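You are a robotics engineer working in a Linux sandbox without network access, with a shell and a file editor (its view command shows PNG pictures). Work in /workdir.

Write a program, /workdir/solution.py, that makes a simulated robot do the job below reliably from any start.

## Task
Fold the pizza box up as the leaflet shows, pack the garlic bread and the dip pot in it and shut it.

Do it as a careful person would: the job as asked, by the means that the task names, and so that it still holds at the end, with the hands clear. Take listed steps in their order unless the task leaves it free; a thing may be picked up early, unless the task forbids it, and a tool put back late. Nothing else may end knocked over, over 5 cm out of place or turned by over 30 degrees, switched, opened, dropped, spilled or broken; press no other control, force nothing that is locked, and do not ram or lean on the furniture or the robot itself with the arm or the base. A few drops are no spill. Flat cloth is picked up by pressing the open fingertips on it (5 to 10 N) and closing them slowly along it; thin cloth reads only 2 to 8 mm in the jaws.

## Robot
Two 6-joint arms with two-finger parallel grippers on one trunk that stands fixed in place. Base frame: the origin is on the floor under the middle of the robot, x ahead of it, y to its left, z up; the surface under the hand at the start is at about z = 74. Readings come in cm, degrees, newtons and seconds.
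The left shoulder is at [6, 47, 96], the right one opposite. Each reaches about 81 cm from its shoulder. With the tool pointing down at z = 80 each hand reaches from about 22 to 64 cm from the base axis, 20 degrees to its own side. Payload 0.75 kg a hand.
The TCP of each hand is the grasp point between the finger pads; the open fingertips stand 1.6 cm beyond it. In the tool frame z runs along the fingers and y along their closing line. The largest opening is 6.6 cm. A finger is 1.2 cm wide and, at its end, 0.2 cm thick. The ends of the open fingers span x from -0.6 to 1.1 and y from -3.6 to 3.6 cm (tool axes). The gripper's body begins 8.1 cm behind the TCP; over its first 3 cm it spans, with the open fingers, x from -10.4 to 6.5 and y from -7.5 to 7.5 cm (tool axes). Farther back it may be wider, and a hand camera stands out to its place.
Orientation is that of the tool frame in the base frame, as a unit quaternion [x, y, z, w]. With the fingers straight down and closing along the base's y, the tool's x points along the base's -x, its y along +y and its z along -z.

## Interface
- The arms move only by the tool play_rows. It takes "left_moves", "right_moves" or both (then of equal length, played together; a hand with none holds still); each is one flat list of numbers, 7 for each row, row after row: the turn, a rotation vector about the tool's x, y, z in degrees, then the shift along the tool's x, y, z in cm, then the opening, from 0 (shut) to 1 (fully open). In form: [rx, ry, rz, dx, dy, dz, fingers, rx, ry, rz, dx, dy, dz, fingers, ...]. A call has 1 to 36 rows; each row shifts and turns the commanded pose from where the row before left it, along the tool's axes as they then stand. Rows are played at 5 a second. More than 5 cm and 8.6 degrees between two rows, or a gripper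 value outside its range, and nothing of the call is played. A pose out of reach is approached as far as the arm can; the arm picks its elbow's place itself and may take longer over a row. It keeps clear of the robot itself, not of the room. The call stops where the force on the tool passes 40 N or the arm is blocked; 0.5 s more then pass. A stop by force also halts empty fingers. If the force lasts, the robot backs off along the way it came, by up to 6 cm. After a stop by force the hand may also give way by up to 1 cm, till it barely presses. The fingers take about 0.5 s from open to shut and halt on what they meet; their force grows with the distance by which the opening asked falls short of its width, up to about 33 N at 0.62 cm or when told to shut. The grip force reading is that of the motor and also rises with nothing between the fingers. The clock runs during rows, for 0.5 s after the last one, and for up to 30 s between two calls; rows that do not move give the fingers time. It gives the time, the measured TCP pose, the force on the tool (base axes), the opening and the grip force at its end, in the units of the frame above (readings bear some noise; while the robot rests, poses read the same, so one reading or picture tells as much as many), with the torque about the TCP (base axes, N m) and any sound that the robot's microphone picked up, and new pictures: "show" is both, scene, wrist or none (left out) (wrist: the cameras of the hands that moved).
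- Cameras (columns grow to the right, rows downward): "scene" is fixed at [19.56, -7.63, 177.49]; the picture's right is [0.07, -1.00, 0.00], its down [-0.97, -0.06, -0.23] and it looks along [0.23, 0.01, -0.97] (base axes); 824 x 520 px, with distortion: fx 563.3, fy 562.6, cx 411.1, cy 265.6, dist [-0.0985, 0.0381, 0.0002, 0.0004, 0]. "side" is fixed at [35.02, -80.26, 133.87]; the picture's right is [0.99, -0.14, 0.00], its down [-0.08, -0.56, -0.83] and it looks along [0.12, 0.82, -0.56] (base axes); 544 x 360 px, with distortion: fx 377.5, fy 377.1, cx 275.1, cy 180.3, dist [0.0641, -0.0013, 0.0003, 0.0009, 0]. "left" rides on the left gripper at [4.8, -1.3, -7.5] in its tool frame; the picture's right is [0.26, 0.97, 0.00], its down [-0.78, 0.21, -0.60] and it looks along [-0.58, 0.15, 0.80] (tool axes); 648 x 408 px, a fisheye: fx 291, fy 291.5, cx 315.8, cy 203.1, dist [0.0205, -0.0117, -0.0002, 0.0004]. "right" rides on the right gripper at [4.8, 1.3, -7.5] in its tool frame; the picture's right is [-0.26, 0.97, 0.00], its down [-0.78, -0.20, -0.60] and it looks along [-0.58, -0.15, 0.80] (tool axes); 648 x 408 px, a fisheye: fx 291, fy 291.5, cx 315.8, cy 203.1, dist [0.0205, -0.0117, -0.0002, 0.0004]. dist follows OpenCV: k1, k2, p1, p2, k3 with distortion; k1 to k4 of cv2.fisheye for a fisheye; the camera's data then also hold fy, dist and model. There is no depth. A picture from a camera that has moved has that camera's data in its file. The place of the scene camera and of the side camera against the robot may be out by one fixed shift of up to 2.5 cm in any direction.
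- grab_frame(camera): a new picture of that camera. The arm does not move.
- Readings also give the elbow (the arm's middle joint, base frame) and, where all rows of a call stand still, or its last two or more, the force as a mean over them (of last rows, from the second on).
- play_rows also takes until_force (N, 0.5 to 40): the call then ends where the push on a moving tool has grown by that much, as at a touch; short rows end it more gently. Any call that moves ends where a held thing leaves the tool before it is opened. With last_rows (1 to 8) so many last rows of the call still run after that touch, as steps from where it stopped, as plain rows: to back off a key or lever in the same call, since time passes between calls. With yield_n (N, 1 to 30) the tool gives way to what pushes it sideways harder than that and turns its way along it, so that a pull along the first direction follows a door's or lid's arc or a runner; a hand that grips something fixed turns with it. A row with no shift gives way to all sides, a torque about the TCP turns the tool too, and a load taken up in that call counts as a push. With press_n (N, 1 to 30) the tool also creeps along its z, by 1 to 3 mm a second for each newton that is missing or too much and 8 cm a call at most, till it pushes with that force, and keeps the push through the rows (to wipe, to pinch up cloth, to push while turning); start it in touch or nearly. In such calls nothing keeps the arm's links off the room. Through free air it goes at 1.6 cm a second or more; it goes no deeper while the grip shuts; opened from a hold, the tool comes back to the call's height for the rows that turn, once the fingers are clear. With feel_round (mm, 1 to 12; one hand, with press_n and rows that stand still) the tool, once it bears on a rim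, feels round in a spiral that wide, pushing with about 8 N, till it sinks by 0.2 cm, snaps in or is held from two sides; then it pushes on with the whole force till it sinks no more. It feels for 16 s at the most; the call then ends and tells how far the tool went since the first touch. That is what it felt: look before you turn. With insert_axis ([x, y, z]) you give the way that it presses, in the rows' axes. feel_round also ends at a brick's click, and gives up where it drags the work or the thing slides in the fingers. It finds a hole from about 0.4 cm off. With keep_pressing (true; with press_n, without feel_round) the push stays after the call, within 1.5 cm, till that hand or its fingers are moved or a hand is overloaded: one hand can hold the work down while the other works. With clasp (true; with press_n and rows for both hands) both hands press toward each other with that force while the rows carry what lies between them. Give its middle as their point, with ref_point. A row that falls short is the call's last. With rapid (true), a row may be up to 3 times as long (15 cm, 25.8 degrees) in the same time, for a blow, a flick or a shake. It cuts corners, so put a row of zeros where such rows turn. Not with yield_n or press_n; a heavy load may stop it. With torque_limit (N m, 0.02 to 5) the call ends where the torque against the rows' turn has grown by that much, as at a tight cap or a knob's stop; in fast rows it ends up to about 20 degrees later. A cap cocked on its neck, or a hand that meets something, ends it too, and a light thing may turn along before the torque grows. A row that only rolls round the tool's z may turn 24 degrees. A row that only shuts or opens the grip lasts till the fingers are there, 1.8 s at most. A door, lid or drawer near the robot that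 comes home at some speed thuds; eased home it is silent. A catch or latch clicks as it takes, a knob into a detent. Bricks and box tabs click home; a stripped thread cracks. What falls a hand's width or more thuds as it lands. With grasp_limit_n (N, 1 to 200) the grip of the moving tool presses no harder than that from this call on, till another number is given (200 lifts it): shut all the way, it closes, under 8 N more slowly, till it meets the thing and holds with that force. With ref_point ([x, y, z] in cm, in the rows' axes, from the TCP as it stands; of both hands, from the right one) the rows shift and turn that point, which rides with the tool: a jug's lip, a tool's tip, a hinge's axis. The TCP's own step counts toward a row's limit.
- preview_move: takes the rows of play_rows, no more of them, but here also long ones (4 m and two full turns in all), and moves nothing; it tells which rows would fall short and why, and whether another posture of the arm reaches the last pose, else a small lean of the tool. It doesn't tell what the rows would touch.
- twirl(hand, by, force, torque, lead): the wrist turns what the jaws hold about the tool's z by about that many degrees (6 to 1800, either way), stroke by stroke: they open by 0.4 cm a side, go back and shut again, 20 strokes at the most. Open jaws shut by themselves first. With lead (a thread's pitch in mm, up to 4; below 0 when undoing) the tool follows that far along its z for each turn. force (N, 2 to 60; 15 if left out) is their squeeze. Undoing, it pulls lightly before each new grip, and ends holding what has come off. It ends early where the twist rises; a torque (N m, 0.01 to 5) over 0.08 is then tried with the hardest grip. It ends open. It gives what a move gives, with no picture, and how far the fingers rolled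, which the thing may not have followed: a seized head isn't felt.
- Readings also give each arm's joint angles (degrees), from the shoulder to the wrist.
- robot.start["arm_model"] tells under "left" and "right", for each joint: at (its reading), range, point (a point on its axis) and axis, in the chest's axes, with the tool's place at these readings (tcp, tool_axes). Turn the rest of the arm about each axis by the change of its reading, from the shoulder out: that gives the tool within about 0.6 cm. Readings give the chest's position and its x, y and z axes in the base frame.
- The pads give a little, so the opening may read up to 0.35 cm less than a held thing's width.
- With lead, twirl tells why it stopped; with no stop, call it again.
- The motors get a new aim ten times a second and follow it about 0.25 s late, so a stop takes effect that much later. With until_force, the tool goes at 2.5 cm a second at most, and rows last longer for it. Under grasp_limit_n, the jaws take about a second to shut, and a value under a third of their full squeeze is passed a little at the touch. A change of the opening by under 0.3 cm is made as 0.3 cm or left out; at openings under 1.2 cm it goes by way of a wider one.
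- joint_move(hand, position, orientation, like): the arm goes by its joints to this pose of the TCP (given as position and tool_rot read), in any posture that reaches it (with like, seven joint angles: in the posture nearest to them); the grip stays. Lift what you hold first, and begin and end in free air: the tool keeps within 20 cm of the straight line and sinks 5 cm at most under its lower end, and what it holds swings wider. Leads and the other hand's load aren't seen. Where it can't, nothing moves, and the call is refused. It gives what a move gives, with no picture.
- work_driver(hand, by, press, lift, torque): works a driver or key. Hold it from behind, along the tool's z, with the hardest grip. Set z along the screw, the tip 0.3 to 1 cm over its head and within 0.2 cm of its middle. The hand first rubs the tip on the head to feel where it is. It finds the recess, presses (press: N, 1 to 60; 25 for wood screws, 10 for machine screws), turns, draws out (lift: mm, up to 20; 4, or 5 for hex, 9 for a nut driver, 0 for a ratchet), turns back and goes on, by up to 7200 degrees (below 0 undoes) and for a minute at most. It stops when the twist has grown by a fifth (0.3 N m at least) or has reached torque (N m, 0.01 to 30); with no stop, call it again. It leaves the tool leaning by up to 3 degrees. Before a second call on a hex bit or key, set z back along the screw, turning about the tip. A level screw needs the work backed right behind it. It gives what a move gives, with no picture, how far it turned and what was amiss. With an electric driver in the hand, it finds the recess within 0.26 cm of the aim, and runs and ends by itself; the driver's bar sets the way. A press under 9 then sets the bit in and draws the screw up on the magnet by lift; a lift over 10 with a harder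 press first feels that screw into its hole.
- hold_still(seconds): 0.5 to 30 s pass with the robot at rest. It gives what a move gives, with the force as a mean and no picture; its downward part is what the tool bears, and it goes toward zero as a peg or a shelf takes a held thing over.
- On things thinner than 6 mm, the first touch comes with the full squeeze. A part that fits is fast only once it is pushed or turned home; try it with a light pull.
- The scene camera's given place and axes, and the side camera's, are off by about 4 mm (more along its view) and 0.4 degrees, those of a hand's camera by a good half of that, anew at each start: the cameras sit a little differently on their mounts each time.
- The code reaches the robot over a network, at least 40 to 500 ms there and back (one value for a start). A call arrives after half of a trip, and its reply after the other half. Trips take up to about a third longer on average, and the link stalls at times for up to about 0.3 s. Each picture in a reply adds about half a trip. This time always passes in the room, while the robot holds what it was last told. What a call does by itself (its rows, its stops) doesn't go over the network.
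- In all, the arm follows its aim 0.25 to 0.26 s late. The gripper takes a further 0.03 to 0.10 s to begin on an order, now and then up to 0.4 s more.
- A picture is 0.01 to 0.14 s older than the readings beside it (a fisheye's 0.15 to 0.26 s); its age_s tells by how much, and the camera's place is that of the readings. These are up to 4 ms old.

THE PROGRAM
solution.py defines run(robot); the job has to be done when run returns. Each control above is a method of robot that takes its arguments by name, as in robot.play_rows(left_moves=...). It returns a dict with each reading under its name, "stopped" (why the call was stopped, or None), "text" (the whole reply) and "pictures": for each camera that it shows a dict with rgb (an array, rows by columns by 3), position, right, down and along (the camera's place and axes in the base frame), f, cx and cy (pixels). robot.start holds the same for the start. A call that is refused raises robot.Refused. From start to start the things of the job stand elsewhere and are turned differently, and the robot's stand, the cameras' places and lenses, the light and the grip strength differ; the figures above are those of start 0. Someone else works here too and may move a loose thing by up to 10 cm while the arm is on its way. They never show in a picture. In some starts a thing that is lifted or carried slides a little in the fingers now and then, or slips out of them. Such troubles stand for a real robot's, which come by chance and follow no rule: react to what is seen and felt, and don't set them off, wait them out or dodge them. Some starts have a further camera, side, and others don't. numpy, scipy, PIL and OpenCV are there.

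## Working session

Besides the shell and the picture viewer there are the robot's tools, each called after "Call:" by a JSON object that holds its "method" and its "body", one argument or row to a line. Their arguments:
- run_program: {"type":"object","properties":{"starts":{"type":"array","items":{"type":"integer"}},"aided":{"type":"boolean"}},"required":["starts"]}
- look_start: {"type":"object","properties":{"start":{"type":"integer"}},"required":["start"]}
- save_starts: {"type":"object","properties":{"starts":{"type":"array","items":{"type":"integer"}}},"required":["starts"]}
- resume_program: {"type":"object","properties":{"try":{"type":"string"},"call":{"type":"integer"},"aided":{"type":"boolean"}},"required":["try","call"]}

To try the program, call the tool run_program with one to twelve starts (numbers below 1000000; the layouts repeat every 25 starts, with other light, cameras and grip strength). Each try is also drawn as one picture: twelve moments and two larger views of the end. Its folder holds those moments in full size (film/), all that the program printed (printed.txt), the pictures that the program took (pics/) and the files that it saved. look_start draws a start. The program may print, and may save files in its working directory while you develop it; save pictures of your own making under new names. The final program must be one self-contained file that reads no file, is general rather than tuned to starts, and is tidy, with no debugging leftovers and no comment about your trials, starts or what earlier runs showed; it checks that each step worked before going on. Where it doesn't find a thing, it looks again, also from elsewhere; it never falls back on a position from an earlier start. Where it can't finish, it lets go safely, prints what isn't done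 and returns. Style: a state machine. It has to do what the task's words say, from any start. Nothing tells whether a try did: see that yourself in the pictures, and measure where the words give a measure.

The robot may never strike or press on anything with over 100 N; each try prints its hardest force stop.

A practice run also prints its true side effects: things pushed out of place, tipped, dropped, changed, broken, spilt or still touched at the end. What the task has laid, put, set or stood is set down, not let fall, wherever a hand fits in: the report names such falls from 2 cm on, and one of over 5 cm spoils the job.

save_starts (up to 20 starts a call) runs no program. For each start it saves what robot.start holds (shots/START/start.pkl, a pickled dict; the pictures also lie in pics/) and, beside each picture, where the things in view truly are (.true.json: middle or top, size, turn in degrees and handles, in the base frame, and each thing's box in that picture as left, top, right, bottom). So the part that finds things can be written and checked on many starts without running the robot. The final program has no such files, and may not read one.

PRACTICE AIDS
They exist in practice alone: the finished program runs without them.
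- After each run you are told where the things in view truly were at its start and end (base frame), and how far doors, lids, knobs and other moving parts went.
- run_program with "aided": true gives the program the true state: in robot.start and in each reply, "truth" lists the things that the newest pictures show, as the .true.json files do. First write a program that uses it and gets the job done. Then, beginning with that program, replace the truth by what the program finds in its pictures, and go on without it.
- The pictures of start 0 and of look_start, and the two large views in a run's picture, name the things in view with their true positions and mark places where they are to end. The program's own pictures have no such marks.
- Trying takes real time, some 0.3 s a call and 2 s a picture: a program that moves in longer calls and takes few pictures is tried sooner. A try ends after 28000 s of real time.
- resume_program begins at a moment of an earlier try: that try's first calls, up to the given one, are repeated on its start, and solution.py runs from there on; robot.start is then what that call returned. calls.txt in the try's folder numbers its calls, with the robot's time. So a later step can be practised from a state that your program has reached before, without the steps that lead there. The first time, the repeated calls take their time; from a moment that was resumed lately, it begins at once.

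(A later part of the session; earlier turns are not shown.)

View /workdir/m1.png

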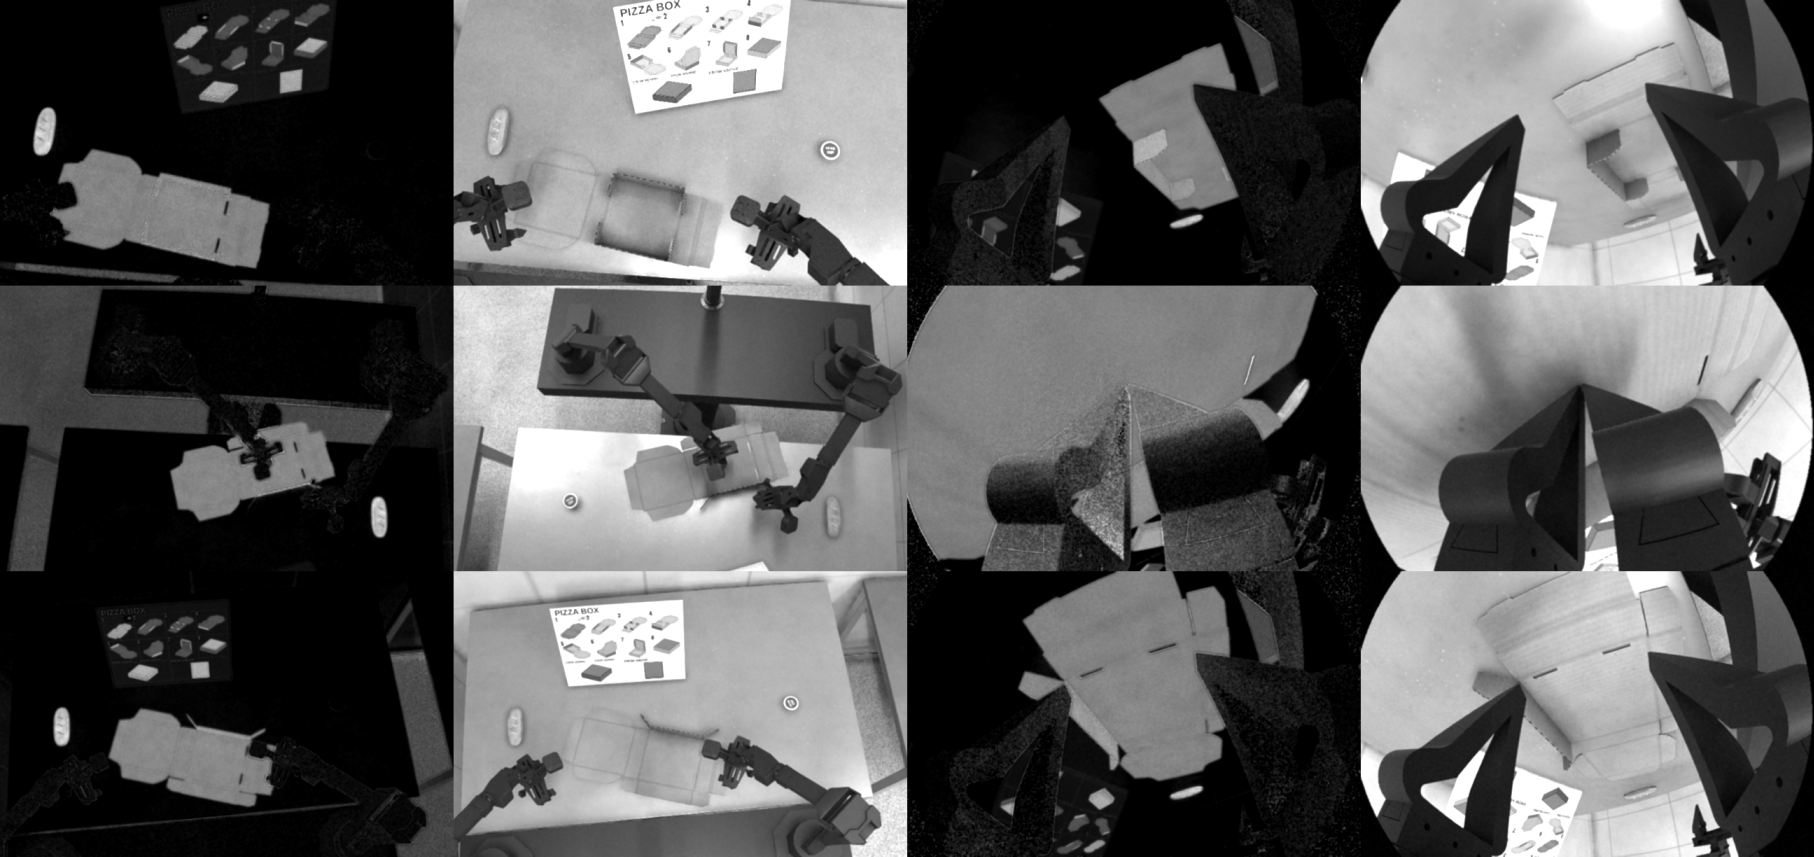

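```bash
cd /workdir && wc -l src/*.py dev/aid.py && cat src/a_geom.py src/b_arm.py
```

```text
   72 src/a_geom.py
  277 src/b_arm.py
  237 src/c_see.py
   71 src/d_box.py
   62 src/e_eyes.py
  197 src/f_act.py
  469 src/g_job.py
  113 dev/aid.py
 1498 total
"""Folds the pizza box, packs the garlic bread and the dip pot in it and shuts it.

Lengths are in cm, angles in degrees, forces in N.
"""
import collections
import itertools
import re

import cv2
import numpy as np
from scipy.ndimage import map_coordinates
from scipy.optimize import least_squares
from scipy.spatial.transform import Rotation

X, Y, Z = np.eye(3)
HANDS = ("left", "right")
TABLE = 74.0
OPENING = 6.6
TIP = np.array([0.36, 0.0, 1.69])    # middle of the fingers' ends, in tool axes


class Failed(Exception):
    """A step could not be done."""


# ---------------------------------------------------------------- geometry

def unit(v):
    v = np.asarray(v, float)
    return v / np.linalg.norm(v)


def cross(a, b):
    return np.array([a[1] * b[2] - a[2] * b[1], a[2] * b[0] - a[0] * b[2], a[0] * b[1] - a[1] * b[0]])


def turn(vector):
    """Rotation matrix of a rotation vector."""
    return cv2.Rodrigues(np.radians(np.asarray(vector, float)))[0]


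def turn_vector(matrix):
    return np.degrees(Rotation.from_matrix(matrix).as_rotvec())


def sin(angle):
    return np.sin(np.radians(angle))


def cos(angle):
    return np.cos(np.radians(angle))


def tan(angle):
    return np.tan(np.radians(angle))


def tool_axes(z, x):
    """Tool orientation with the fingers along z and the hand camera towards x."""
    z = unit(z)
    x = unit(x - np.dot(x, z) * z)
    return np.stack([x, cross(z, x), z], 1)


def leaning(angle, way, x):
    """Fingers down, with the gripper's body leaning the given way."""
    return tool_axes(-Z - tan(angle) * unit(way), x)


DOWN = tool_axes(-Z, -X)


# ---------------------------------------------------------------- arms

JOINTS = [0, 1, 3, 4, 5, 6]                                   # the entries of a joint reading that move
STIFFNESS = np.radians([165.0, 180.0, 380.0, 42.0, 110.0, 20.0])   # N m per degree
FRICTION = np.array([0.15, 0.43, 0.40, 0.20, 0.30, 0.24])     # lag of an unloaded joint
FRICTION_PER_LOAD = np.array([0.0, 0.09, 0.0, 0.0, 0.0, 0.0])
SAG_PER_LOAD = np.array([0.0, -0.18, -0.11, -1.0, -0.4, 0.0])


class Kinematics:
    def __init__(self, model, chest):
        self.zero = np.array(model["at"])[JOINTS]
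        self.points = np.array(model["point"])[JOINTS] + chest
        self.axes = np.array([unit(model["axis"][j]) for j in JOINTS])
        self.limits = np.array(model["range"])[JOINTS]
        self.tcp = np.array(model["tcp"]) + chest
        self.tool = Rotation.from_matrix(np.array(model["tool_axes"]).T).as_matrix()
        self.upright = self.chain(np.zeros(6))

    def chain(self, q):
        """TCP, tool axes, and a point and the axis of each joint."""
        R, t, points, axes = np.eye(3), np.zeros(3), [], []
        for axis, point, change in zip(self.axes, self.points, q - self.zero):
            points.append(R @ point + t)
            axes.append(R @ axis)
            S = turn(axis * change)
            t, R = t + R @ (point - S @ point), R @ S
        return R @ self.tcp + t, R @ self.tool, np.array(points), np.array(axes)

    def pose(self, q):
        return self.chain(q)[:2]

    def posture(self, p, R):
        """Joint angles for a TCP pose with the elbow up and the wrist bent down, and the arm's stretch."""
        tcp, _, points, axes = self.upright
        upper, lower = points[2] - points[1], points[4] - points[2]
        a, b = np.linalg.norm(upper), np.linalg.norm(lower)
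        wrist = p - np.linalg.norm(tcp - points[4]) * R[:, 2] - points[1]
        stretch, crook = np.linalg.norm(wrist), np.arctan2(upper[0], upper[2])
        bend = np.arccos(np.clip((stretch ** 2 - a * a - b * b) / (2 * a * b), -1, 1))
        rise = np.arccos(wrist[2] / stretch) - np.arctan2(b * np.sin(bend), a + b * np.cos(bend))
        yaw, shoulder, elbow = np.degrees([np.arctan2(wrist[1], wrist[0]), rise - crook, bend + crook])
        S = (turn(Z * yaw) @ turn(Y * (shoulder + elbow))).T @ R
        hand = np.degrees([np.arctan2(S[1, 2], S[0, 2]), np.arccos(np.clip(S[2, 2], -1, 1)), np.arctan2(S[2, 1], -S[2, 0])])
        return np.r_[yaw, shoulder, elbow, hand] * np.sign(axes.sum(1)), stretch

    def solve(self, p, R):
        """Exact joint angles for a TCP pose, or None."""
        q, _ = self.posture(p, R)
        for _ in range(12):
            at, S, points, axes = self.chain(q)
            error = np.r_[p - at, 20 * np.radians(turn_vector(R @ S.T))]
            if np.linalg.norm(error) < 0.003:
                inside = np.all((q > self.limits[:, 0] + 1) & (q < self.limits[:, 1] - 1))
                return q if inside else None
            J = np.c_[np.cross(axes, at - points), 20 * axes].T
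            step = np.degrees(np.linalg.solve(J.T @ J + 0.05 * np.eye(6), J.T @ error))
            q = q + step * min(1.0, 15 / np.abs(step).max())
        return None

    def torques(self, q, force):
        """Joint torques of the arm's own weight, and those that give a force at the fingertips."""
        p, R, points, axes = self.chain(q)
        masses = (((points[1] + points[2]) / 2, 7.8, 2), ((points[2] + points[4]) / 2, 6.9, 3), (p - 11 * R[:, 2], 8.8, 6))
        weight = np.zeros(6)
        for place, newtons, carried in masses:
            weight[:carried] -= newtons * np.cross(axes, place - points)[:carried, 2] / 100
        return weight, np.cross(axes, p + R @ TIP - points) @ force / 100


class Pose:
    """A goal of a hand: where the middle of the fingertips is, the tool axes, the opening and the push."""

    def __init__(self, tip, R, width, force=(0, 0, 0)):
        self.tip, self.R, self.width, self.force = np.asarray(tip, float), R, width, np.asarray(force, float)

    def but(self, by=(0, 0, 0), **changes):
        fields = dict(tip=self.tip + by, R=self.R, width=self.width, force=self.force)
        return Pose(**{**fields, **changes})

    def towards(self, other, t):
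        R = self.R @ turn(t * turn_vector(self.R.T @ other.R))
        return Pose(self.tip + t * (other.tip - self.tip), R, self.width + t * (other.width - self.width),
                    self.force + t * (other.force - self.force))


class Arm:
    """One arm: takes true fingertip poses and makes up for joint offsets, sag and friction."""

    def __init__(self, name, start):
        self.name = name
        self.side = 1 if name == "left" else -1
        self.kin = Kinematics(start["arm_model"][name], np.array(start["chest position"]))
        self.shoulder = self.kin.upright[2][1]
        self.offset = np.zeros(6)        # true joint angles less their readings
        self.trim = np.zeros((2, 6))     # learnt extra lag, running backwards and forwards
        self.way = np.ones(6)
        self.read(start)
        self.rest()

    def read(self, reply):
        self.q = np.array(reply[self.name + "_joint angles"])[JOINTS]
        self.width = reply[self.name + "_gripper_width"]
        self.reading = (np.array(reply[self.name + "_position"]),
                        Rotation.from_quat(reply[self.name + "_tool_rot"]).as_matrix())

    def rest(self):
        """Take the present place as goal and command."""
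        self.command, self.aim, self.sent, self.goal = self.reading, self.q, self.q, self.now()

    def now(self):
        p, R = self.kin.pose(self.q + self.offset)
        return Pose(p + R @ TIP, R, self.width)

    def posture(self, pose):
        return self.kin.posture(pose.tip - pose.R @ TIP, pose.R)

    def joints_for(self, pose):
        q = self.kin.solve(pose.tip - pose.R @ TIP, pose.R)
        return None if q is None else q - self.offset

    def across(self, start, end):
        """Waypoints on a straight line, with the tool turning the way its joints allow."""
        first, last = self.posture(start)[0], self.posture(end)[0]
        n = 1 + int(np.abs(last - first).max() / 30)
        return [start.towards(end, i / n).but(R=self.kin.pose(first + i / n * (last - first))[1]) for i in range(1, n)] + [end]

    def lag(self, q, way, force):
        """How far the command must lead the joints."""
        weight, push = self.kin.torques(q, force)
        friction = (FRICTION + FRICTION_PER_LOAD * np.abs(weight)) * way + (self.trim[1] - self.trim[0]) * way / 2
        return friction + SAG_PER_LOAD * weight + self.trim.mean(0) + push / STIFFNESS

    def strained(self, q, force):
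        """Joint angles with the little that a push moves them on."""
        return q + 0.25 * self.kin.torques(q, force)[1] / STIFFNESS

    def path(self, waypoints, step, swing):
        poses, last = [], self.goal
        for goal in waypoints:
            size = max(np.linalg.norm(goal.tip - last.tip) / step, np.linalg.norm(turn_vector(last.R.T @ goal.R)) / swing)
            n = max(1, int(np.ceil(size - 1e-6)))
            poses += [last.towards(goal, (i + 1) / n) for i in range(n)]
            last = goal
        return poses

    def plan(self, poses):
        """For each pose: itself, its joint angles, the joints' directions and the angles to ask for."""
        rows, q, way, turned_at = [], self.aim, self.way, self.strained(self.aim, self.goal.force)
        for pose in poses:
            before, q = q, self.joints_for(pose)
            if q is None or np.abs(q - before).max() > 60:
                raise Failed(f"the {self.name} hand does not reach {np.round(pose.tip, 1)}")
            at = self.strained(q, pose.force)
            way = np.where((at - turned_at) * way < -0.08, -way, way)
            turned_at = np.where((at - turned_at) * way > 0, at, turned_at)
            rows.append((pose, q, way, q + self.lag(q, way, pose.force)))
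        return rows

    def learn(self, before):
        """After a move through free air: note how far each joint that moved has lagged."""
        moved = (self.q - before) * self.way > 0.25
        surprise = np.clip(self.sent - self.q - self.lag(self.aim, self.way, np.zeros(3)), -0.8, 0.8)
        gain = np.array([0.5, 0.8, 0.7, 0.4, 0.4, 0.4])
        for row, sign in enumerate((-1, 1)):
            self.trim[row] += moved * gain * surprise * np.where(self.way == sign, 1.0, 0.3)


class Rig:
    """Both arms and the cameras."""

    def __init__(self, robot):
        self.robot = robot
        self.arms = {name: Arm(name, robot.start) for name in HANDS}
        self.cameras = list(robot.start["pictures"])
        self.heard = ""

    def take(self, reply):
        for arm in self.arms.values():
            arm.read(reply)
        self.heard += reply["text"]
        return reply

    def jump(self, arm, pose):
        """Go by the joints; this also tells the exact commanded pose."""
        p = pose.tip - pose.R @ TIP
        self.take(self.robot.joint_move(hand=arm.name, position=p.tolist(),
                                        orientation=Rotation.from_matrix(pose.R).as_quat().tolist()))
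        arm.rest()
        arm.command, arm.goal.width = (p, pose.R), arm.width

    def move(self, paths, step=3.5, swing=7.5, free=False, carrying=False, **options):
        """Play the waypoints of one or both arms together. False if the robot stopped on the way."""
        plans = {arm: arm.plan(arm.path(way, step, swing)) for arm, way in paths.items()}
        return self.play(plans, free, options, carrying)

    @staticmethod
    def rows(plans):
        """The plans as rows within the robot's limits; each with its step of the plan and the commanded pose."""
        rows, commands = [], {arm: arm.command for arm in plans}
        for i in range(max(len(plan) for plan in plans.values())):
            steps = {arm: plan[min(i, len(plan) - 1)] for arm, plan in plans.items()}
            ends = {arm: arm.kin.pose(step[3]) for arm, step in steps.items()}
            shifts = {arm: ends[arm][0] - commands[arm][0] for arm in plans}
            turns = {arm: turn_vector(commands[arm][1].T @ ends[arm][1]) for arm in plans}
            parts = 1 + int(max(max(np.linalg.norm(shifts[a]) / 4.9, np.linalg.norm(turns[a]) / 8.5) for a in plans))
            for _ in range(parts):
                row = {}
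                for arm, step in steps.items():
                    p, R = commands[arm]
                    opening = min(1.0, max(0.0, step[0].width / OPENING))
                    commands[arm] = (p + shifts[arm] / parts, R @ turn(turns[arm] / parts))
                    row[arm] = ([*(turns[arm] / parts), *(R.T @ shifts[arm] / parts), opening], step, commands[arm])
                rows.append(row)
        return rows

    def play(self, plans, free, options, carrying=False):
        """Card that slips in the jaws stops the robot too; unless something is carried, the move then goes on."""
        before, rows = {arm: arm.q for arm in plans}, self.rows(plans)
        while rows:
            chunk = rows[:36]
            moves = {arm.name + "_moves": [float(v) for row in chunk for v in row[arm][0]] for arm in chunk[0]}
            reply = self.take(self.robot.play_rows(**moves, **options))
            if "out of reach" in reply["text"]:
                self.relax()
                raise Failed("a pose is out of reach")
            stop = reply["stopped"] and re.search(r"row (\d+)", reply["stopped"])
            done = min(int(stop.group(1)), len(chunk)) if stop else len(chunk)
            for arm, (_, step, command) in chunk[done - 1].items():
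                (arm.goal, arm.aim, arm.way, arm.sent), arm.command = step, command
            rows = rows[done:]
            if reply["stopped"]:
                if carrying or "left the tool" not in reply["stopped"]:
                    self.relax()
                    return False
                for arm in self.arms.values():
                    arm.command = arm.reading
                rows = self.rows({arm: [(arm.goal, arm.aim, arm.way, arm.sent)] + [row[arm][1] for row in rows if arm in row]
                                  for arm in self.arms.values()})
        if free:
            for arm in plans:
                arm.learn(before[arm])
        return True

    def relax(self):
        """After a stop both arms are commanded to where they are."""
        for arm in self.arms.values():
            width = arm.goal.width
            arm.rest()
            arm.goal.width = width

    def settle(self, *arms, within=0.12):
        """In free air: correct what is left of the error."""
        for _ in range(3):
            plans = {}
            for arm in arms:
                if np.linalg.norm(arm.now().tip - arm.goal.tip) > within:
                    error = arm.aim - arm.q
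                    way = np.where(np.abs(error) > 0.11, np.sign(error), arm.way)
                    sent = np.where(way == arm.way, arm.sent + error * (error * way > 0.06), arm.aim + arm.lag(arm.aim, way, np.zeros(3)))
                    plans[arm] = [(arm.goal, arm.aim, way, sent)]
            if not plans:
                break
            self.play(plans, True, {})

    def press(self, arm, force):
        """Push from where the tool touches. Friction is only partly made up for: it counts toward the force stop."""
        way = 0.6 * np.sign(arm.kin.torques(arm.q, force)[1])
        goal = arm.now().but(force=force, width=arm.goal.width)
        rows = [(goal, arm.q, np.sign(way), arm.q + arm.lag(arm.q, way * k, force * k)) for k in (0.6, 1.0)]
        return self.play({arm: rows}, False, {})

    def picture(self, camera):
        picture = self.robot.grab_frame(camera=camera)["pictures"][camera]
        return View(camera, picture, self.arms.get(camera))
```

```bash
cd /workdir && cat src/c_see.py src/d_box.py src/e_eyes.py
```

```text
# ---------------------------------------------------------------- cameras

class Camera:
    def __init__(self, data, position, axes):
        self.data, self.position, self.axes = data, position, axes

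    def moved(self, shift, rotation):
        return Camera(self.data, self.position + shift, turn(rotation) @ self.axes)

    def project(self, points):
        """Pixels of points; those behind the camera land far outside the picture."""
        local = (points - self.position) @ self.axes
        x, y, z = local[..., 0], local[..., 1], local[..., 2]
        k = self.data["dist"]
        if self.data["model"] == "fisheye":
            r = np.hypot(x, y) + 1e-9
            t = np.minimum(np.arctan2(r, z), 1.6)
            s = t * t
            scale = t * (1 + s * (k[0] + s * (k[1] + s * (k[2] + s * k[3])))) / r
            a, b = x * scale, y * scale
        else:
            x, y = np.clip(x / np.maximum(z, 1e-3), -1.4, 1.4), np.clip(y / np.maximum(z, 1e-3), -1.4, 1.4)
            s = x * x + y * y
            scale = 1 + s * (k[0] + s * (k[1] + s * k[4]))
            a = x * scale + 2 * k[2] * x * y + k[3] * (s + 2 * x * x)
            b = y * scale + k[2] * (s + 2 * y * y) + 2 * k[3] * x * y
        return np.stack([self.data["f"] * a + self.data["cx"], self.data["fy"] * b + self.data["cy"]], -1)

    def normals(self, points, tangents, outwards):
        """Pixels of points on edges, and the edges' outward normals in the picture."""
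        at = self.project(points)
        t = self.project(points + 0.05 * tangents) - at
        n = np.c_[t[:, 1], -t[:, 0]] / (np.linalg.norm(t, axis=1)[:, None] + 1e-9)
        return at, n * np.where(((self.project(points + 0.05 * outwards) - at) * n).sum(1) < 0, -1, 1)[:, None]


def sample(image, pixels, outside=0.0):
    return map_coordinates(image, [pixels[..., 1], pixels[..., 0]], order=1, cval=outside)


def peaks(response, offsets):
    """Place and height of the highest point of each row, and whether it lies inside the row."""
    i, j = np.arange(len(response)), response.argmax(1)
    k = np.clip(j, 1, response.shape[1] - 2)
    a, b, c = response[i, k - 1], response[i, k], response[i, k + 1]
    fine = np.clip(0.5 * (a - c) / (a - 2 * b + c - 1e-9), -0.5, 0.5)
    return offsets[k] + fine * (offsets[1] - offsets[0]), b, j == k


class View:
    """A picture with the pose that the robot gives for it."""

    def __init__(self, name, picture, arm):
        self.name, self.arm, self.rgb = name, arm, picture["rgb"]
        data = {key: picture[key] for key in ("f", "fy", "cx", "cy", "dist", "model")}
        axes = np.stack([picture["right"], picture["down"], picture["along"]], 1)
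        self.given = Camera(data, np.array(picture["position"], float), Rotation.from_matrix(axes).as_matrix())
        if arm:
            self.q, self.width = arm.q, arm.width
            p, R = arm.kin.pose(arm.q)
            self.mount = Camera(data, (self.given.position - p) @ R, R.T @ self.given.axes)
        self.smooth = cv2.GaussianBlur(self.rgb.astype(np.float32), (0, 0), 0.8)
        self.balance(np.ones(3))

    def balance(self, grey):
        """Brightness and brownness of each pixel, given the colour of something grey."""
        self.colour = self.smooth * (grey.mean() / grey).astype(np.float32)
        self.light = self.colour.sum(2)
        self.brown = (self.colour[..., 0] - self.colour[..., 2]) / (self.light + 20)

    def camera(self, error):
        """The true camera; error is its shift and turn, followed for a hand camera by the joint offsets."""
        if not self.arm:
            return self.given.moved(error[:3], error[3:6])
        p, R = self.arm.kin.pose(self.q + error[6:])
        mount = self.mount.moved(error[:3], error[3:6])
        return Camera(mount.data, p + R @ mount.position, R @ mount.axes)

    def table_colour(self, camera, centre):
        """Median colour of the bare table round a place."""
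        x, y = np.meshgrid(np.arange(-10, 22, 1.0), np.arange(-45, 45, 1.0))
        pixels = camera.project(np.stack([centre[0] + x, centre[1] + y, np.full(x.shape, TABLE)], -1).reshape(-1, 3))
        colours = np.stack([sample(self.smooth[..., c], pixels) for c in range(3)], 1)
        light = colours.sum(1)
        if np.count_nonzero(light > 30) < 100:
            return np.ones(3)
        colours = colours[light > 0.55 * np.percentile(light[light > 30], 80)]
        warmth = (colours[:, 0] - colours[:, 2]) / colours.sum(1)
        return np.median(colours[warmth < np.percentile(warmth, 10) + 0.04], 0)


# ---------------------------------------------------------------- the flat blank and calibration

CARD = 0.3
HALF_OUTLINE = [(0, -19.97), (3.3, -19.97), (3.4, -20.27), (6.9, -20.27), (7.0, -19.97), (8.65, -19.97), (8.8, -15.3),
                (9.4, -15.35), (13.0, -15.35), (13.85, -13.5), (14.04, -9.3), (14.04, 9.3), (13.85, 13.1), (13.0, 14.95),
                (9.4, 14.95), (9.0, 15.2), (10.9, 16.3), (12.84, 19.7), (12.84, 30.65), (8.8, 32.25), (8.75, 32.87),
                (8.14, 32.87), (7.24, 37.02), (0, 37.02)]
OUTLINE = np.array(HALF_OUTLINE + [(-u, v) for u, v in HALF_OUTLINE[::-1]], float)


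def edge_points(polygon, spacing):
    """Points along the longer edges of an anticlockwise polygon, with their outward normals."""
    points, normals = [], []
    for a, b in zip(polygon, np.roll(polygon, -1, 0)):
        length = np.linalg.norm(b - a)
        if length > 1.5:
            d = (b - a) / length
            for s in np.arange(0.4, length - 0.39, spacing):
                points.append([*(a + s * d), 0])
                normals.append([d[1], -d[0], 0])
    return np.array(points), np.array(normals)


OUTLINE_POINTS, OUTLINE_NORMALS = edge_points(OUTLINE, 0.6)


def on_table(place, points):
    """Points of the blank in the base frame; place is its x, y and turn."""
    return points @ turn(Z * place[2]).T + [place[0], place[1], TABLE]


def table_map(view, camera, layer, cell, height=TABLE + CARD):
    """A layer of a picture laid on the table top. Rows run along x from 0, columns along y from -80."""
    x, y = np.meshgrid(np.arange(0, 90, cell), np.arange(-80, 80, cell), indexing="ij")
    pixels = camera.project(np.stack([x, y, np.full(x.shape, height)], -1)).astype(np.float32)
    return cv2.remap(layer, pixels[..., 0], pixels[..., 1], cv2.INTER_LINEAR)


def match_blank(view, camera, turns, near=None):
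    """Where the blank's shape fits the brown of a picture best: its place and the fit."""
    cell, half = 0.5, 84
    lit = view.light > 0.4 * np.percentile(view.light, 75)
    evidence = table_map(view, camera, (np.clip((view.brown - 0.1) / 0.06, -1, 1) * lit).astype(np.float32), cell)
    evidence = np.pad(evidence, half)
    if near is not None:
        i, j = int(near[0] / cell), int((near[1] + 80) / cell)
        corner = np.maximum([i - 10, j - 10], 0)
        evidence = evidence[corner[0]:i + 11 + 2 * half, corner[1]:j + 11 + 2 * half]
    else:
        corner = np.zeros(2)
    best = (-np.inf, None)
    for angle in turns:
        shape = np.zeros((2 * half + 1, 2 * half + 1), np.uint8)
        corners = OUTLINE @ turn(Z * angle)[:2, :2].T / cell + half
        cv2.fillPoly(shape, [np.round(corners[:, ::-1] * 16).astype(np.int32)], 1, shift=4)
        pattern = 2.0 * shape.astype(np.float32) - cv2.dilate(shape, np.ones((11, 11), np.uint8))
        _, score, _, (j, i) = cv2.minMaxLoc(cv2.matchTemplate(evidence, pattern, cv2.TM_CCORR))
        if score / np.abs(pattern).sum() > best[0]:
            best = (score / np.abs(pattern).sum(), np.array([(i + corner[0]) * cell, (j + corner[1]) * cell - 80, angle]))
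    return best[1], best[0]


def outline_edges(view, camera, place, reach):
    """Points of the blank's outline, with the pixels and normals of the edges found near them."""
    points, outwards = on_table(place, OUTLINE_POINTS), OUTLINE_NORMALS @ turn(Z * place[2]).T
    lift = np.outer(((camera.position - points) * outwards).sum(1) < 0, Z) * CARD
    at, n = camera.normals(points + lift, np.cross(Z, outwards), outwards)
    offsets = np.arange(-reach - 4, reach + 4.01, 0.5)
    line = at[:, None] + offsets[None, :, None] * n[:, None]
    brown, light = sample(view.brown, line), sample(view.light, line)
    response = brown[:, 5:-11] - brown[:, 11:-5]
    response[(light[:, 16:] < 0.55 * light[:, :-16]) | (brown[:, :-16] < 0.09)] = 0
    offset, height, inside = peaks(response, offsets[8:-8])
    good = inside & (height > 0.05)
    return (OUTLINE_POINTS + lift)[good], (at + offset[:, None] * n)[good], n[good]


def edge_misfit(camera, points, pixels, normals):
    return ((camera.project(points) - pixels) * normals).sum(1)


def finger_outline(width):
    """Points, tangents and outward directions of the edges near the fingertips, in tool axes."""
    rows = []
    for s in (1, -1):
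        for t in np.linspace(0.3, 2.0, 6):
            rows.append(([0.1 + 0.3 * t, s * width / 2, TIP[2]], X, Z))
            rows.append(([-0.16 - 0.2 * t, s * width / 2, 1.6 - t], [-0.2, 0, -1], -X))
            rows.append(([0.88 + 0.21 * t, s * (width / 2 + 0.15 + 0.41 * t), 1.6 - t], [0.21, s * 0.41, -1], X))
    return [np.array(column, float) for column in zip(*rows)]


def finger_edges(view, error, reach):
    points, tangents, outwards = finger_outline(view.width)
    at, n = view.mount.moved(error[:3], error[3:6]).normals(points, tangents, outwards)
    offsets = np.arange(-reach - 1, reach + 1.01, 0.25)
    light = sample(view.light, at[:, None] + offsets[None, :, None] * n[:, None])
    offset, height, good = peaks(light[:, 8:] - light[:, :-8], offsets[4:-4])
    good &= height > 25
    return points[good], (at + offset[:, None] * n)[good], n[good]


def align_view(view, camera, place):
    """The outline's edges in one view, found by shifting and turning that view's camera alone."""
    seen, _ = match_blank(view, camera, place[2] + np.arange(-9, 9.1, 1.5), near=place)
    x = np.zeros(6)
    for reach in (16, 10, 6, 3):
        points, pixels, normals = outline_edges(view, camera.moved(x[:3], x[3:]), seen, reach)
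        world = on_table(seen, points)
        x = least_squares(lambda x: np.r_[edge_misfit(camera.moved(x[:3], x[3:]), world, pixels, normals), x[:3], x[3:] / 3],
                          x, loss="cauchy", f_scale=max(0.7, reach / 6), max_nfev=15).x
    return points, pixels, normals


SPREAD = {"hand": np.r_[[0.25] * 3, [0.25] * 3, 0.6, 0.4, 0.4, 1.5, 0.8, 3.0], "fixed": np.r_[[1.5] * 3, [0.4] * 3]}


def calibrate(views, place):
    """Find the blank's place and each camera's errors together, from views of the flat blank.

    Returns the place, the errors by camera and the share of the edges that fit."""
    spread = {v.name: SPREAD["hand" if v.arm else "fixed"] for v in views}
    ends = np.cumsum([3] + [len(s) for s in spread.values()])
    slots = {name: slice(a, b) for name, a, b in zip(spread, ends, ends[1:])}
    x = np.r_[place, np.zeros(ends[-1] - 3)]
    for reach in (None, 6, 3, 3):
        if reach:
            edges = [outline_edges(v, v.camera(x[slots[v.name]]), x[:3], reach) for v in views]
        else:
            edges = [align_view(v, v.camera(x[slots[v.name]]), place) for v in views]
        fingers = [(v, finger_edges(v, x[slots[v.name]], reach or 14)) for v in views if v.arm and v.width > 6]

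        def misfit(x):
            parts = [edge_misfit(v.camera(x[slots[v.name]]), on_table(x[:3], e[0]), *e[1:]) for v, e in zip(views, edges)]
            parts += [edge_misfit(v.mount.moved(*x[slots[v.name]][:6].reshape(2, 3)), *e) for v, e in fingers]
            return np.concatenate(parts)

        def cost(x):
            e, scale = misfit(x), 1.0 if reach else 3.0
            soft = np.sign(e) * scale * np.sqrt(np.log1p((e / scale) ** 2))
            return np.r_[soft / 3, x[3:] / np.concatenate(list(spread.values()))]

        x = least_squares(cost, x, max_nfev=12).x
    return x[:3], {name: x[slot] for name, slot in slots.items()}, np.mean(np.abs(misfit(x)) < 1.2)


# ---------------------------------------------------------------- the box

def both(half):
    return half + [(-u, v) for u, v in half[::-1]]


# Panel: its parent, a point of its crease, the way from the crease to its free edge, and its outline.
# All lie in the flat blank: u runs across it, away from the robot, and v from the base towards the lid.
PANELS = {
    "base": (None, None, None, both([(9.17, -9.65), (9.17, 9.65)])),
    "front": ("base", (0, -9.65), (0, -1), both([(9.17, -14.55), (9.17, -9.65)])),
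    "top": ("front", (0, -14.55), (0, -1), both([(8.8, -15.24), (8.8, -14.55)])),
    "inner": ("top", (0, -15.24), (0, -1), both([(8.65, -19.97), (8.8, -15.24)])),
    "back": ("base", (0, 9.65), (0, 1), both([(9.17, 9.65), (9.17, 14.55)])),
    "lid": ("back", (0, 14.55), (0, 1), both([(8.75, 14.55), (8.75, 32.87)])),
    "flap": ("lid", (0, 32.87), (0, 1), both([(8.14, 32.87), (7.24, 37.02)])),
}
SIDES = {"near": -1, "far": 1}
for _name, _s in SIDES.items():
    for _part, _parent, _crease, _way, _outline in (
            ("side", "base", (9.17, 0), (1, 0), [(9.17, -9.32), (14.04, -9.32), (14.04, 9.32), (9.17, 9.32)]),
            ("front ear", _name + " side", (11.7, -9.32), (0, -1),
             [(9.4, -15.35), (13.0, -15.35), (13.85, -13.5), (14.04, -9.32), (9.4, -9.32)]),
            ("back ear", _name + " side", (11.7, 9.32), (0, 1),
             [(9.4, 9.32), (14.04, 9.32), (13.85, 13.1), (13.0, 14.95), (9.4, 14.95)]),
            ("wing", "lid", (8.7, 24), (1, 0), [(8.7, 15.1), (10.9, 16.3), (12.84, 19.7), (12.84, 30.65), (8.7, 32.25)])):
        PANELS[f"{_name} {_part}"] = (_parent, (_s * _crease[0], _crease[1]), (_s * _way[0], _way[1]),
                                      [(_s * u, v) for u, v in _outline[::_s]])
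CREASES = [name for name in PANELS if name != "base"]


class Box:
    """Where the box lies and how far each crease is folded."""

    def __init__(self, place, angles=None):
        self.place = np.array(place, float)
        self.angles = {name: 0.0 for name in CREASES} | (angles or {})
        self.origin = np.array([place[0], place[1], TABLE])
        self.V = turn(Z * place[2]) @ Y
        self.U = cross(self.V, Z) * np.sign(self.V[1])
        self.axes = np.stack([self.U, self.V, Z], 1)
        self.frames = {"base": (self.axes, self.origin + CARD / 2 * Z)}

    def but(self, **angles):
        return Box(self.place, self.angles | {name.replace("_", " "): a for name, a in angles.items()})

    def at(self, u, v, height=0.0):
        return self.origin + self.axes @ [u, v, height]

    def local(self, points):
        return (points - self.origin) @ self.axes

    def frame(self, panel):
        """Axes and origin that carry a panel's flat coordinates to where it is now."""
        if panel not in self.frames:
            parent, crease, way, _ = PANELS[panel]
            R, t = self.frame(parent)
            S, p = turn(cross([*way, 0], Z) * self.angles[panel]), np.array([*crease, 0])
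            self.frames[panel] = (R @ S, t + R @ (p - S @ p))
        return self.frames[panel]

    def on(self, panel, points):
        R, t = self.frame(panel)
        return np.asarray(points, float) @ R.T + t

    def corners(self, panel):
        return self.on(panel, [(u, v, 0) for u, v in PANELS[panel][3]])

    def height(self):
        return max(self.corners(panel)[:, 2].max() for panel in PANELS) - TABLE

# ---------------------------------------------------------------- seeing

SIZES = {"garlic bread": (14.0, 5.4, 2.4), "dip pot": (5.2, 5.2, 2.2)}
# Where the left hand looks at the flat blank from: fingertips (y from the blank's middle), the tool's z and x.
LOOKOUTS = (((36, 20, 26), (0, -0.1, -1), (-1, -0.2, 0)), ((34, 16, 16), (0, -0.6, -1), (-1, 0.5, 0)),
            ((32, 17, 20), (0.1, -0.7, -1), (-0.2, 1, 0)), ((42, 22, 14), (0.2, -0.3, -1), (0.6, 1, 0)),
            ((30, 24, 22), (0.4, -0.2, -1), (-1, 1, 0)))


class Thing:
    """The bread or the pot: the middle of its underside and the way its length lies."""

    def __init__(self, name, centre, angle):
        self.name, self.centre, self.angle = name, np.asarray(centre, float), angle
        self.length, self.width, self.height = SIZES[name]
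        self.along, self.across, _ = turn(Z * angle).T

    def ends(self):
        return [turn(Z * a) @ self.along for a in range(0, 360, 180 if self.length > self.width else 30)]

    def outline(self):
        a = np.arange(7.5, 360, 15)[:, None]
        return self.centre + self.along * (cos(a) * self.width + np.sign(cos(a)) * (self.length - self.width)) / 2 + self.across * sin(a) * self.width / 2

    def distance(self, other):
        swing = np.linalg.norm(cross(self.along, other.along)) * (self.length - self.width) / 2
        return np.linalg.norm(self.centre - other.centre) + swing


class Eyes:
    """Keeps track of the box, the bread and the pot."""

    def __init__(self, rig):
        self.rig, self.box, self.errors, self.doubt = rig, None, {}, np.zeros(3)

    def survey(self):
        """Find the flat blank, and calibrate the cameras and the arms on it."""
        views = [self.rig.picture(name) for name in self.rig.cameras if name not in HANDS]
        for view in views:
            view.balance(view.table_colour(view.given, (42, 0)))
        place, _ = match_blank(views[0], views[0].given, np.r_[-60:61:3, 120:241:3])
        middle = on_table(place, 8 * Y)[1]
        for tip, z, x in LOOKOUTS:
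            paths = {}
            for arm in self.rig.arms.values():
                mirror = np.array([1, arm.side, 1])
                paths[arm] = [Pose(mirror * tip + [0, middle, TABLE], tool_axes(mirror * z, mirror * x), OPENING)]
            self.rig.move(paths, free=True)
            for name in HANDS:
                views.append(self.rig.picture(name))
                views[-1].balance(views[-1].table_colour(views[-1].given, place))
        place, self.errors, share = calibrate(views, place)
        for name, arm in self.rig.arms.items():
            arm.offset = self.errors[name][6:]
            arm.goal = arm.now()
        self.box = Box(place)
        return share

    def expect(self, place, doubt=0.0):
        """The box has been moved to about this place."""
        self.box, self.doubt = Box(place, self.box.angles), np.zeros(3) + doubt
```

```bash
cd /workdir && cat src/f_act.py
```

```text
# ---------------------------------------------------------------- what the hands do

SHUT = 0.3                        # opening of the fingers when they serve as one peg
PEG_END = np.array([0.52, 0.37])  # half size of that peg's end along the tool's x and y
NO_PUSH = np.zeros(3)
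FULL_GRIP = 200


def peg(R, towards):
    """Poses of the shut fingers, given by the place of their lower corner on the side 'towards'."""
    corner = PEG_END @ np.abs(towards @ R[:, :2]) * towards - PEG_END @ np.abs(R[2, :2]) * Z
    return lambda point, force=NO_PUSH: Pose(point - corner, R, SHUT, force)


def pad(R, towards, width):
    """Poses of the open fingers, given by the place of the lower corner of the pad that faces 'towards'."""
    across = R[:, 1] * np.sign(R[:, 1] @ towards)
    middle = across * width / 2 + (PEG_END[0] * abs(R[2, 0]) + 0.2 * max(0.0, across[2])) * Z
    return lambda point, force=NO_PUSH: Pose(point + middle, R, width, force)


def polar(angle, first, second):
    """The direction at an angle from the first towards the second, and the one square to it."""
    return cos(angle) * first + sin(angle) * second, cos(angle) * second - sin(angle) * first


class Hands:
    """The moves that the steps are made of. The fore hand is on the side of the front wall, the aft hand on the lid's."""

    def __init__(self, rig, eyes):
        self.rig, self.eyes = rig, eyes

    @property
    def box(self):
        return self.eyes.box

    @property
    def aft(self):
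        return self.rig.arms["left" if self.box.V[1] > 0 else "right"]

    @property
    def fore(self):
        return self.other(self.aft)

    def other(self, arm):
        return self.rig.arms["right" if arm.side > 0 else "left"]

    def own(self, arm):
        """Along the box, towards the arm's own side."""
        return self.box.V if arm is self.aft else -self.box.V

    def station(self, x, y, angle):
        """A place of the box that is given for a lid on the left, mirrored if the lid lies on the right."""
        return np.array([x, y, angle] if self.aft.side > 0 else [x, -y, 180 - angle], float)

    def go(self, arm, *poses, **options):
        self.together({arm: list(poses)}, **options)

    def together(self, paths, **options):
        if not self.rig.move(paths, **options):
            raise Failed("the robot stopped")

    def dwell(self, seconds):
        self.rig.take(self.rig.robot.hold_still(seconds=seconds))

    @staticmethod
    def over(arm, pose, height):
        """Waypoints to a pose: up, across and down."""
        start, end = (p.but(Z * max(0.0, TABLE + height - p.tip[2]), force=NO_PUSH) for p in (arm.goal, pose))
        return [start, *arm.across(start, end), pose]

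    def travel(self, arm, pose, height=8):
        self.go(arm, *self.over(arm, pose, height), free=True)

    @staticmethod
    def aside(arm):
        """A pose out of the scene camera's way."""
        return Pose([22, arm.side * 64, TABLE + 24], DOWN, OPENING)

    def stand_back(self, *arms):
        """Take the hands to where their cameras see the box from its ends."""
        paths = {}
        for arm in arms or self.rig.arms.values():
            height = self.box.height() + 4 if arm is self.aft else 11
            way = unit([-0.45, arm.side, 0])
            pose = Pose([31, arm.side * (30 if arm is self.aft else 24), TABLE + max(14, height)], leaning(15, way, way), OPENING)
            *rise, last = self.over(arm, pose, max(10, height))
            paths[arm] = [p.but(width=arm.goal.width) for p in rise] + [last]
        self.together(paths, free=True, grasp_limit_n=FULL_GRIP)

    def stand(self, arm, point, R, force=16, height=8):
        """Hold card down on the table with the shut fingers."""
        pose = Pose(point + (CARD + 0.1) * Z, R, SHUT)
        self.travel(arm, pose.but(0.8 * Z), height)
        self.go(arm, pose, pose.but(force=-3 * Z), step=0.4)
        if not self.rig.press(arm, -force * Z):
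            raise Failed("the robot stopped")

    @staticmethod
    def relief(arm, point, most=25):
        """Slope of the fingers away from the shoulder that keeps the arm from stretching."""
        reach = (point - arm.shoulder) * [1, 1, 0]
        return unit(reach) * tan(np.clip((np.linalg.norm(reach) - 47) * 2.5, 0, most))

    def slide(self, place, force=5):
        """Push the flat blank along the table with the shut fingers of both hands."""
        start = self.box.place
        count = 2 + int((np.linalg.norm(place[:2] - start[:2]) + 0.4 * abs(place[2] - start[2])) / 1.5)
        boxes = [Box(start + t * (place - start)) for t in np.linspace(0, 1, count)]
        inward = np.clip(29 - self.box.at(0, 22)[0], 0, 6)
        down, along = {}, {}
        for arm, spot in ((self.fore, (0, -4, CARD)), (self.aft, (inward, 22 - inward, CARD))):
            points = [box.at(*spot) for box in boxes]
            poses = [Pose(p, tool_axes(-Z + self.relief(arm, p), -X - 0.5 * unit(p - arm.shoulder)), SHUT) for p in points]
            push = force * (0.7 * unit(points[-1] - points[0] + 1e-6) - Z)
            down[arm] = self.over(arm, poses[0].but(0.8 * Z), 6)
            along[arm] = [poses[0], poses[0].but(force=-force * Z), *[p.but(force=push) for p in poses], poses[-1], poses[-1].but(4 * Z)]
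        self.together(down, free=True)
        self.together(along, step=2)

    def meet(self, arm, finger, hinge, out, length, push, height):
        """Run the fingertips along the table to a panel's edge. Returns the pose that pushes on it."""
        def at(reach, level, force=NO_PUSH):
            return finger(hinge + (length + reach) * out + level * Z, force)

        self.travel(arm, at(0.8, 0.6), height)
        rows = [at(0.8, 0), at(0.8, -0.1, -2 * Z), at(0.4, -0.1, -Z), at(0, -0.1, -Z)]
        if push:
            rows += [at(0, -0.1, -Z - 0.35 * push * out), at(0, -0.1, -4 * Z - 0.55 * push * out)]
        self.go(arm, *rows, step=0.4)
        return at(0, -0.1, -4 * Z - push * out)

    @staticmethod
    def rim(finger, hinge, out, length, angle, push, pull):
        """The fingertips at the rim of a panel that stands at the angle; they push towards the crease and pull round it."""
        along, round_ = polar(angle, out, Z)
        point = (hinge + (length - np.interp(angle, [45, 90, 130], [0, 0.9, 0.7])) * along
                 + np.interp(angle, [45, 100], [-0.1, 0.15]) * Z - np.interp(angle, [0, 90], [0, 0.15]) * round_
                 + np.interp(angle, [45, 75, 100], [0, 0.5, 0]) * out)
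        return finger(point, pull * min(1, angle / 12) * round_ - push * np.interp(angle, [20, 45, 90], [1, 0.5, 0]) * along)

    def pry(self, arm, finger, hinge, out, length, push, pull, upto, height):
        """Lift a panel off the table by the friction of the fingertips on its edge, and let it spring back."""
        first = self.meet(arm, finger, hinge, out, length, push, height)
        self.go(arm, first, first, *[self.rim(finger, hinge, out, length, a, push, pull * np.interp(a, [20, 36], [1, 0.6]))
                                     for a in [*np.linspace(0, upto, 7), upto]],
                finger(hinge + (length + 1.5) * out + (length * sin(upto) + 0.3) * Z), step=1.5)

    def sweep(self, arm, finger, hinge, out, length, start, upto, push, last, height):
        """Turn a panel that stands off the table up and over, and stay there till the crease has set."""
        def at(angle, push, pull):
            return self.rim(finger, hinge, out, length, angle, push, pull)

        if start < 15:
            self.meet(arm, finger, hinge, out, length, 0, height)
        else:
            self.travel(arm, finger(hinge + (length + 1.2) * out + max(0.5, length * sin(start) - 1.2) * Z), height)
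        angles = np.linspace(max(3, start - 10), upto, int((upto - start) / 8) + 2)
        self.go(arm, at(angles[0] - 2, push / 2, 0), *[at(a, push, np.interp(a, [upto - 14, upto], [4.5, last])) for a in angles])
        self.dwell(6)
        back = [at(a, 0, 0) for a in np.linspace(upto - 10, 0.55 * upto, 5)]
        self.go(arm, *back, back[-1].but(2.5 * out + 0.5 * Z), step=1.2)

    def haul(self, arm, grip, place):
        """Take the box by a wall and slide it to a place; grip gives the hand's pose for a box."""
        start = self.box.place
        pose = grip(self.box)
        self.travel(arm, pose.but(width=4.5))
        self.go(arm, *[pose.but(width=w) for w in (3, 1.5, 0, 0)], grasp_limit_n=22)
        self.go(arm, *[grip(Box(start + t * (place - start))) for t in np.linspace(0, 1, 5)], step=2, swing=5, free=True)
        self.eyes.expect(place)

    def side_grip(self, arm, sign, v):
        way = 1 if arm is self.aft else -1
        return lambda box: Pose(box.at(sign * 9.17, v, 2.4), leaning(22, way * box.V, way * box.V), 0)

    @staticmethod
    def front_grip(box):
        return Pose(box.at(0, -9.3, 2), leaning(12, -box.V, -box.U), 0)

    def let_go(self, arm):
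        pose = arm.goal.but(width=3.0, force=NO_PUSH)
        self.go(arm, pose, pose, pose.but(6 * Z), grasp_limit_n=FULL_GRIP)

    def fork(self, arm, at, start, upto, up, height, wait=6):
        """Take a panel loosely between the fingers, turn it about its crease, wait, and let it spring back.

        'at' gives the hand's pose for an angle of the panel and a share of the pull."""
        first = at(start, 0)
        self.travel(arm, first.but(5 * up, width=5), height)
        self.go(arm, first.but(width=5), first.but(width=2.5), first, first,
                *[at(a, 1) for a in np.linspace(start + 5, upto, int((upto - start) / 10))], step=1.3)
        self.dwell(wait)
        back = [at(a, 0).but(width=w) for a, w in zip(np.linspace(upto - 5, 0.54 * upto, 6), (1.3, 1.4, 1.6, 1.9, 2.2, 2.4))]
        self.go(arm, *back, step=2)
        return back[-1]
```

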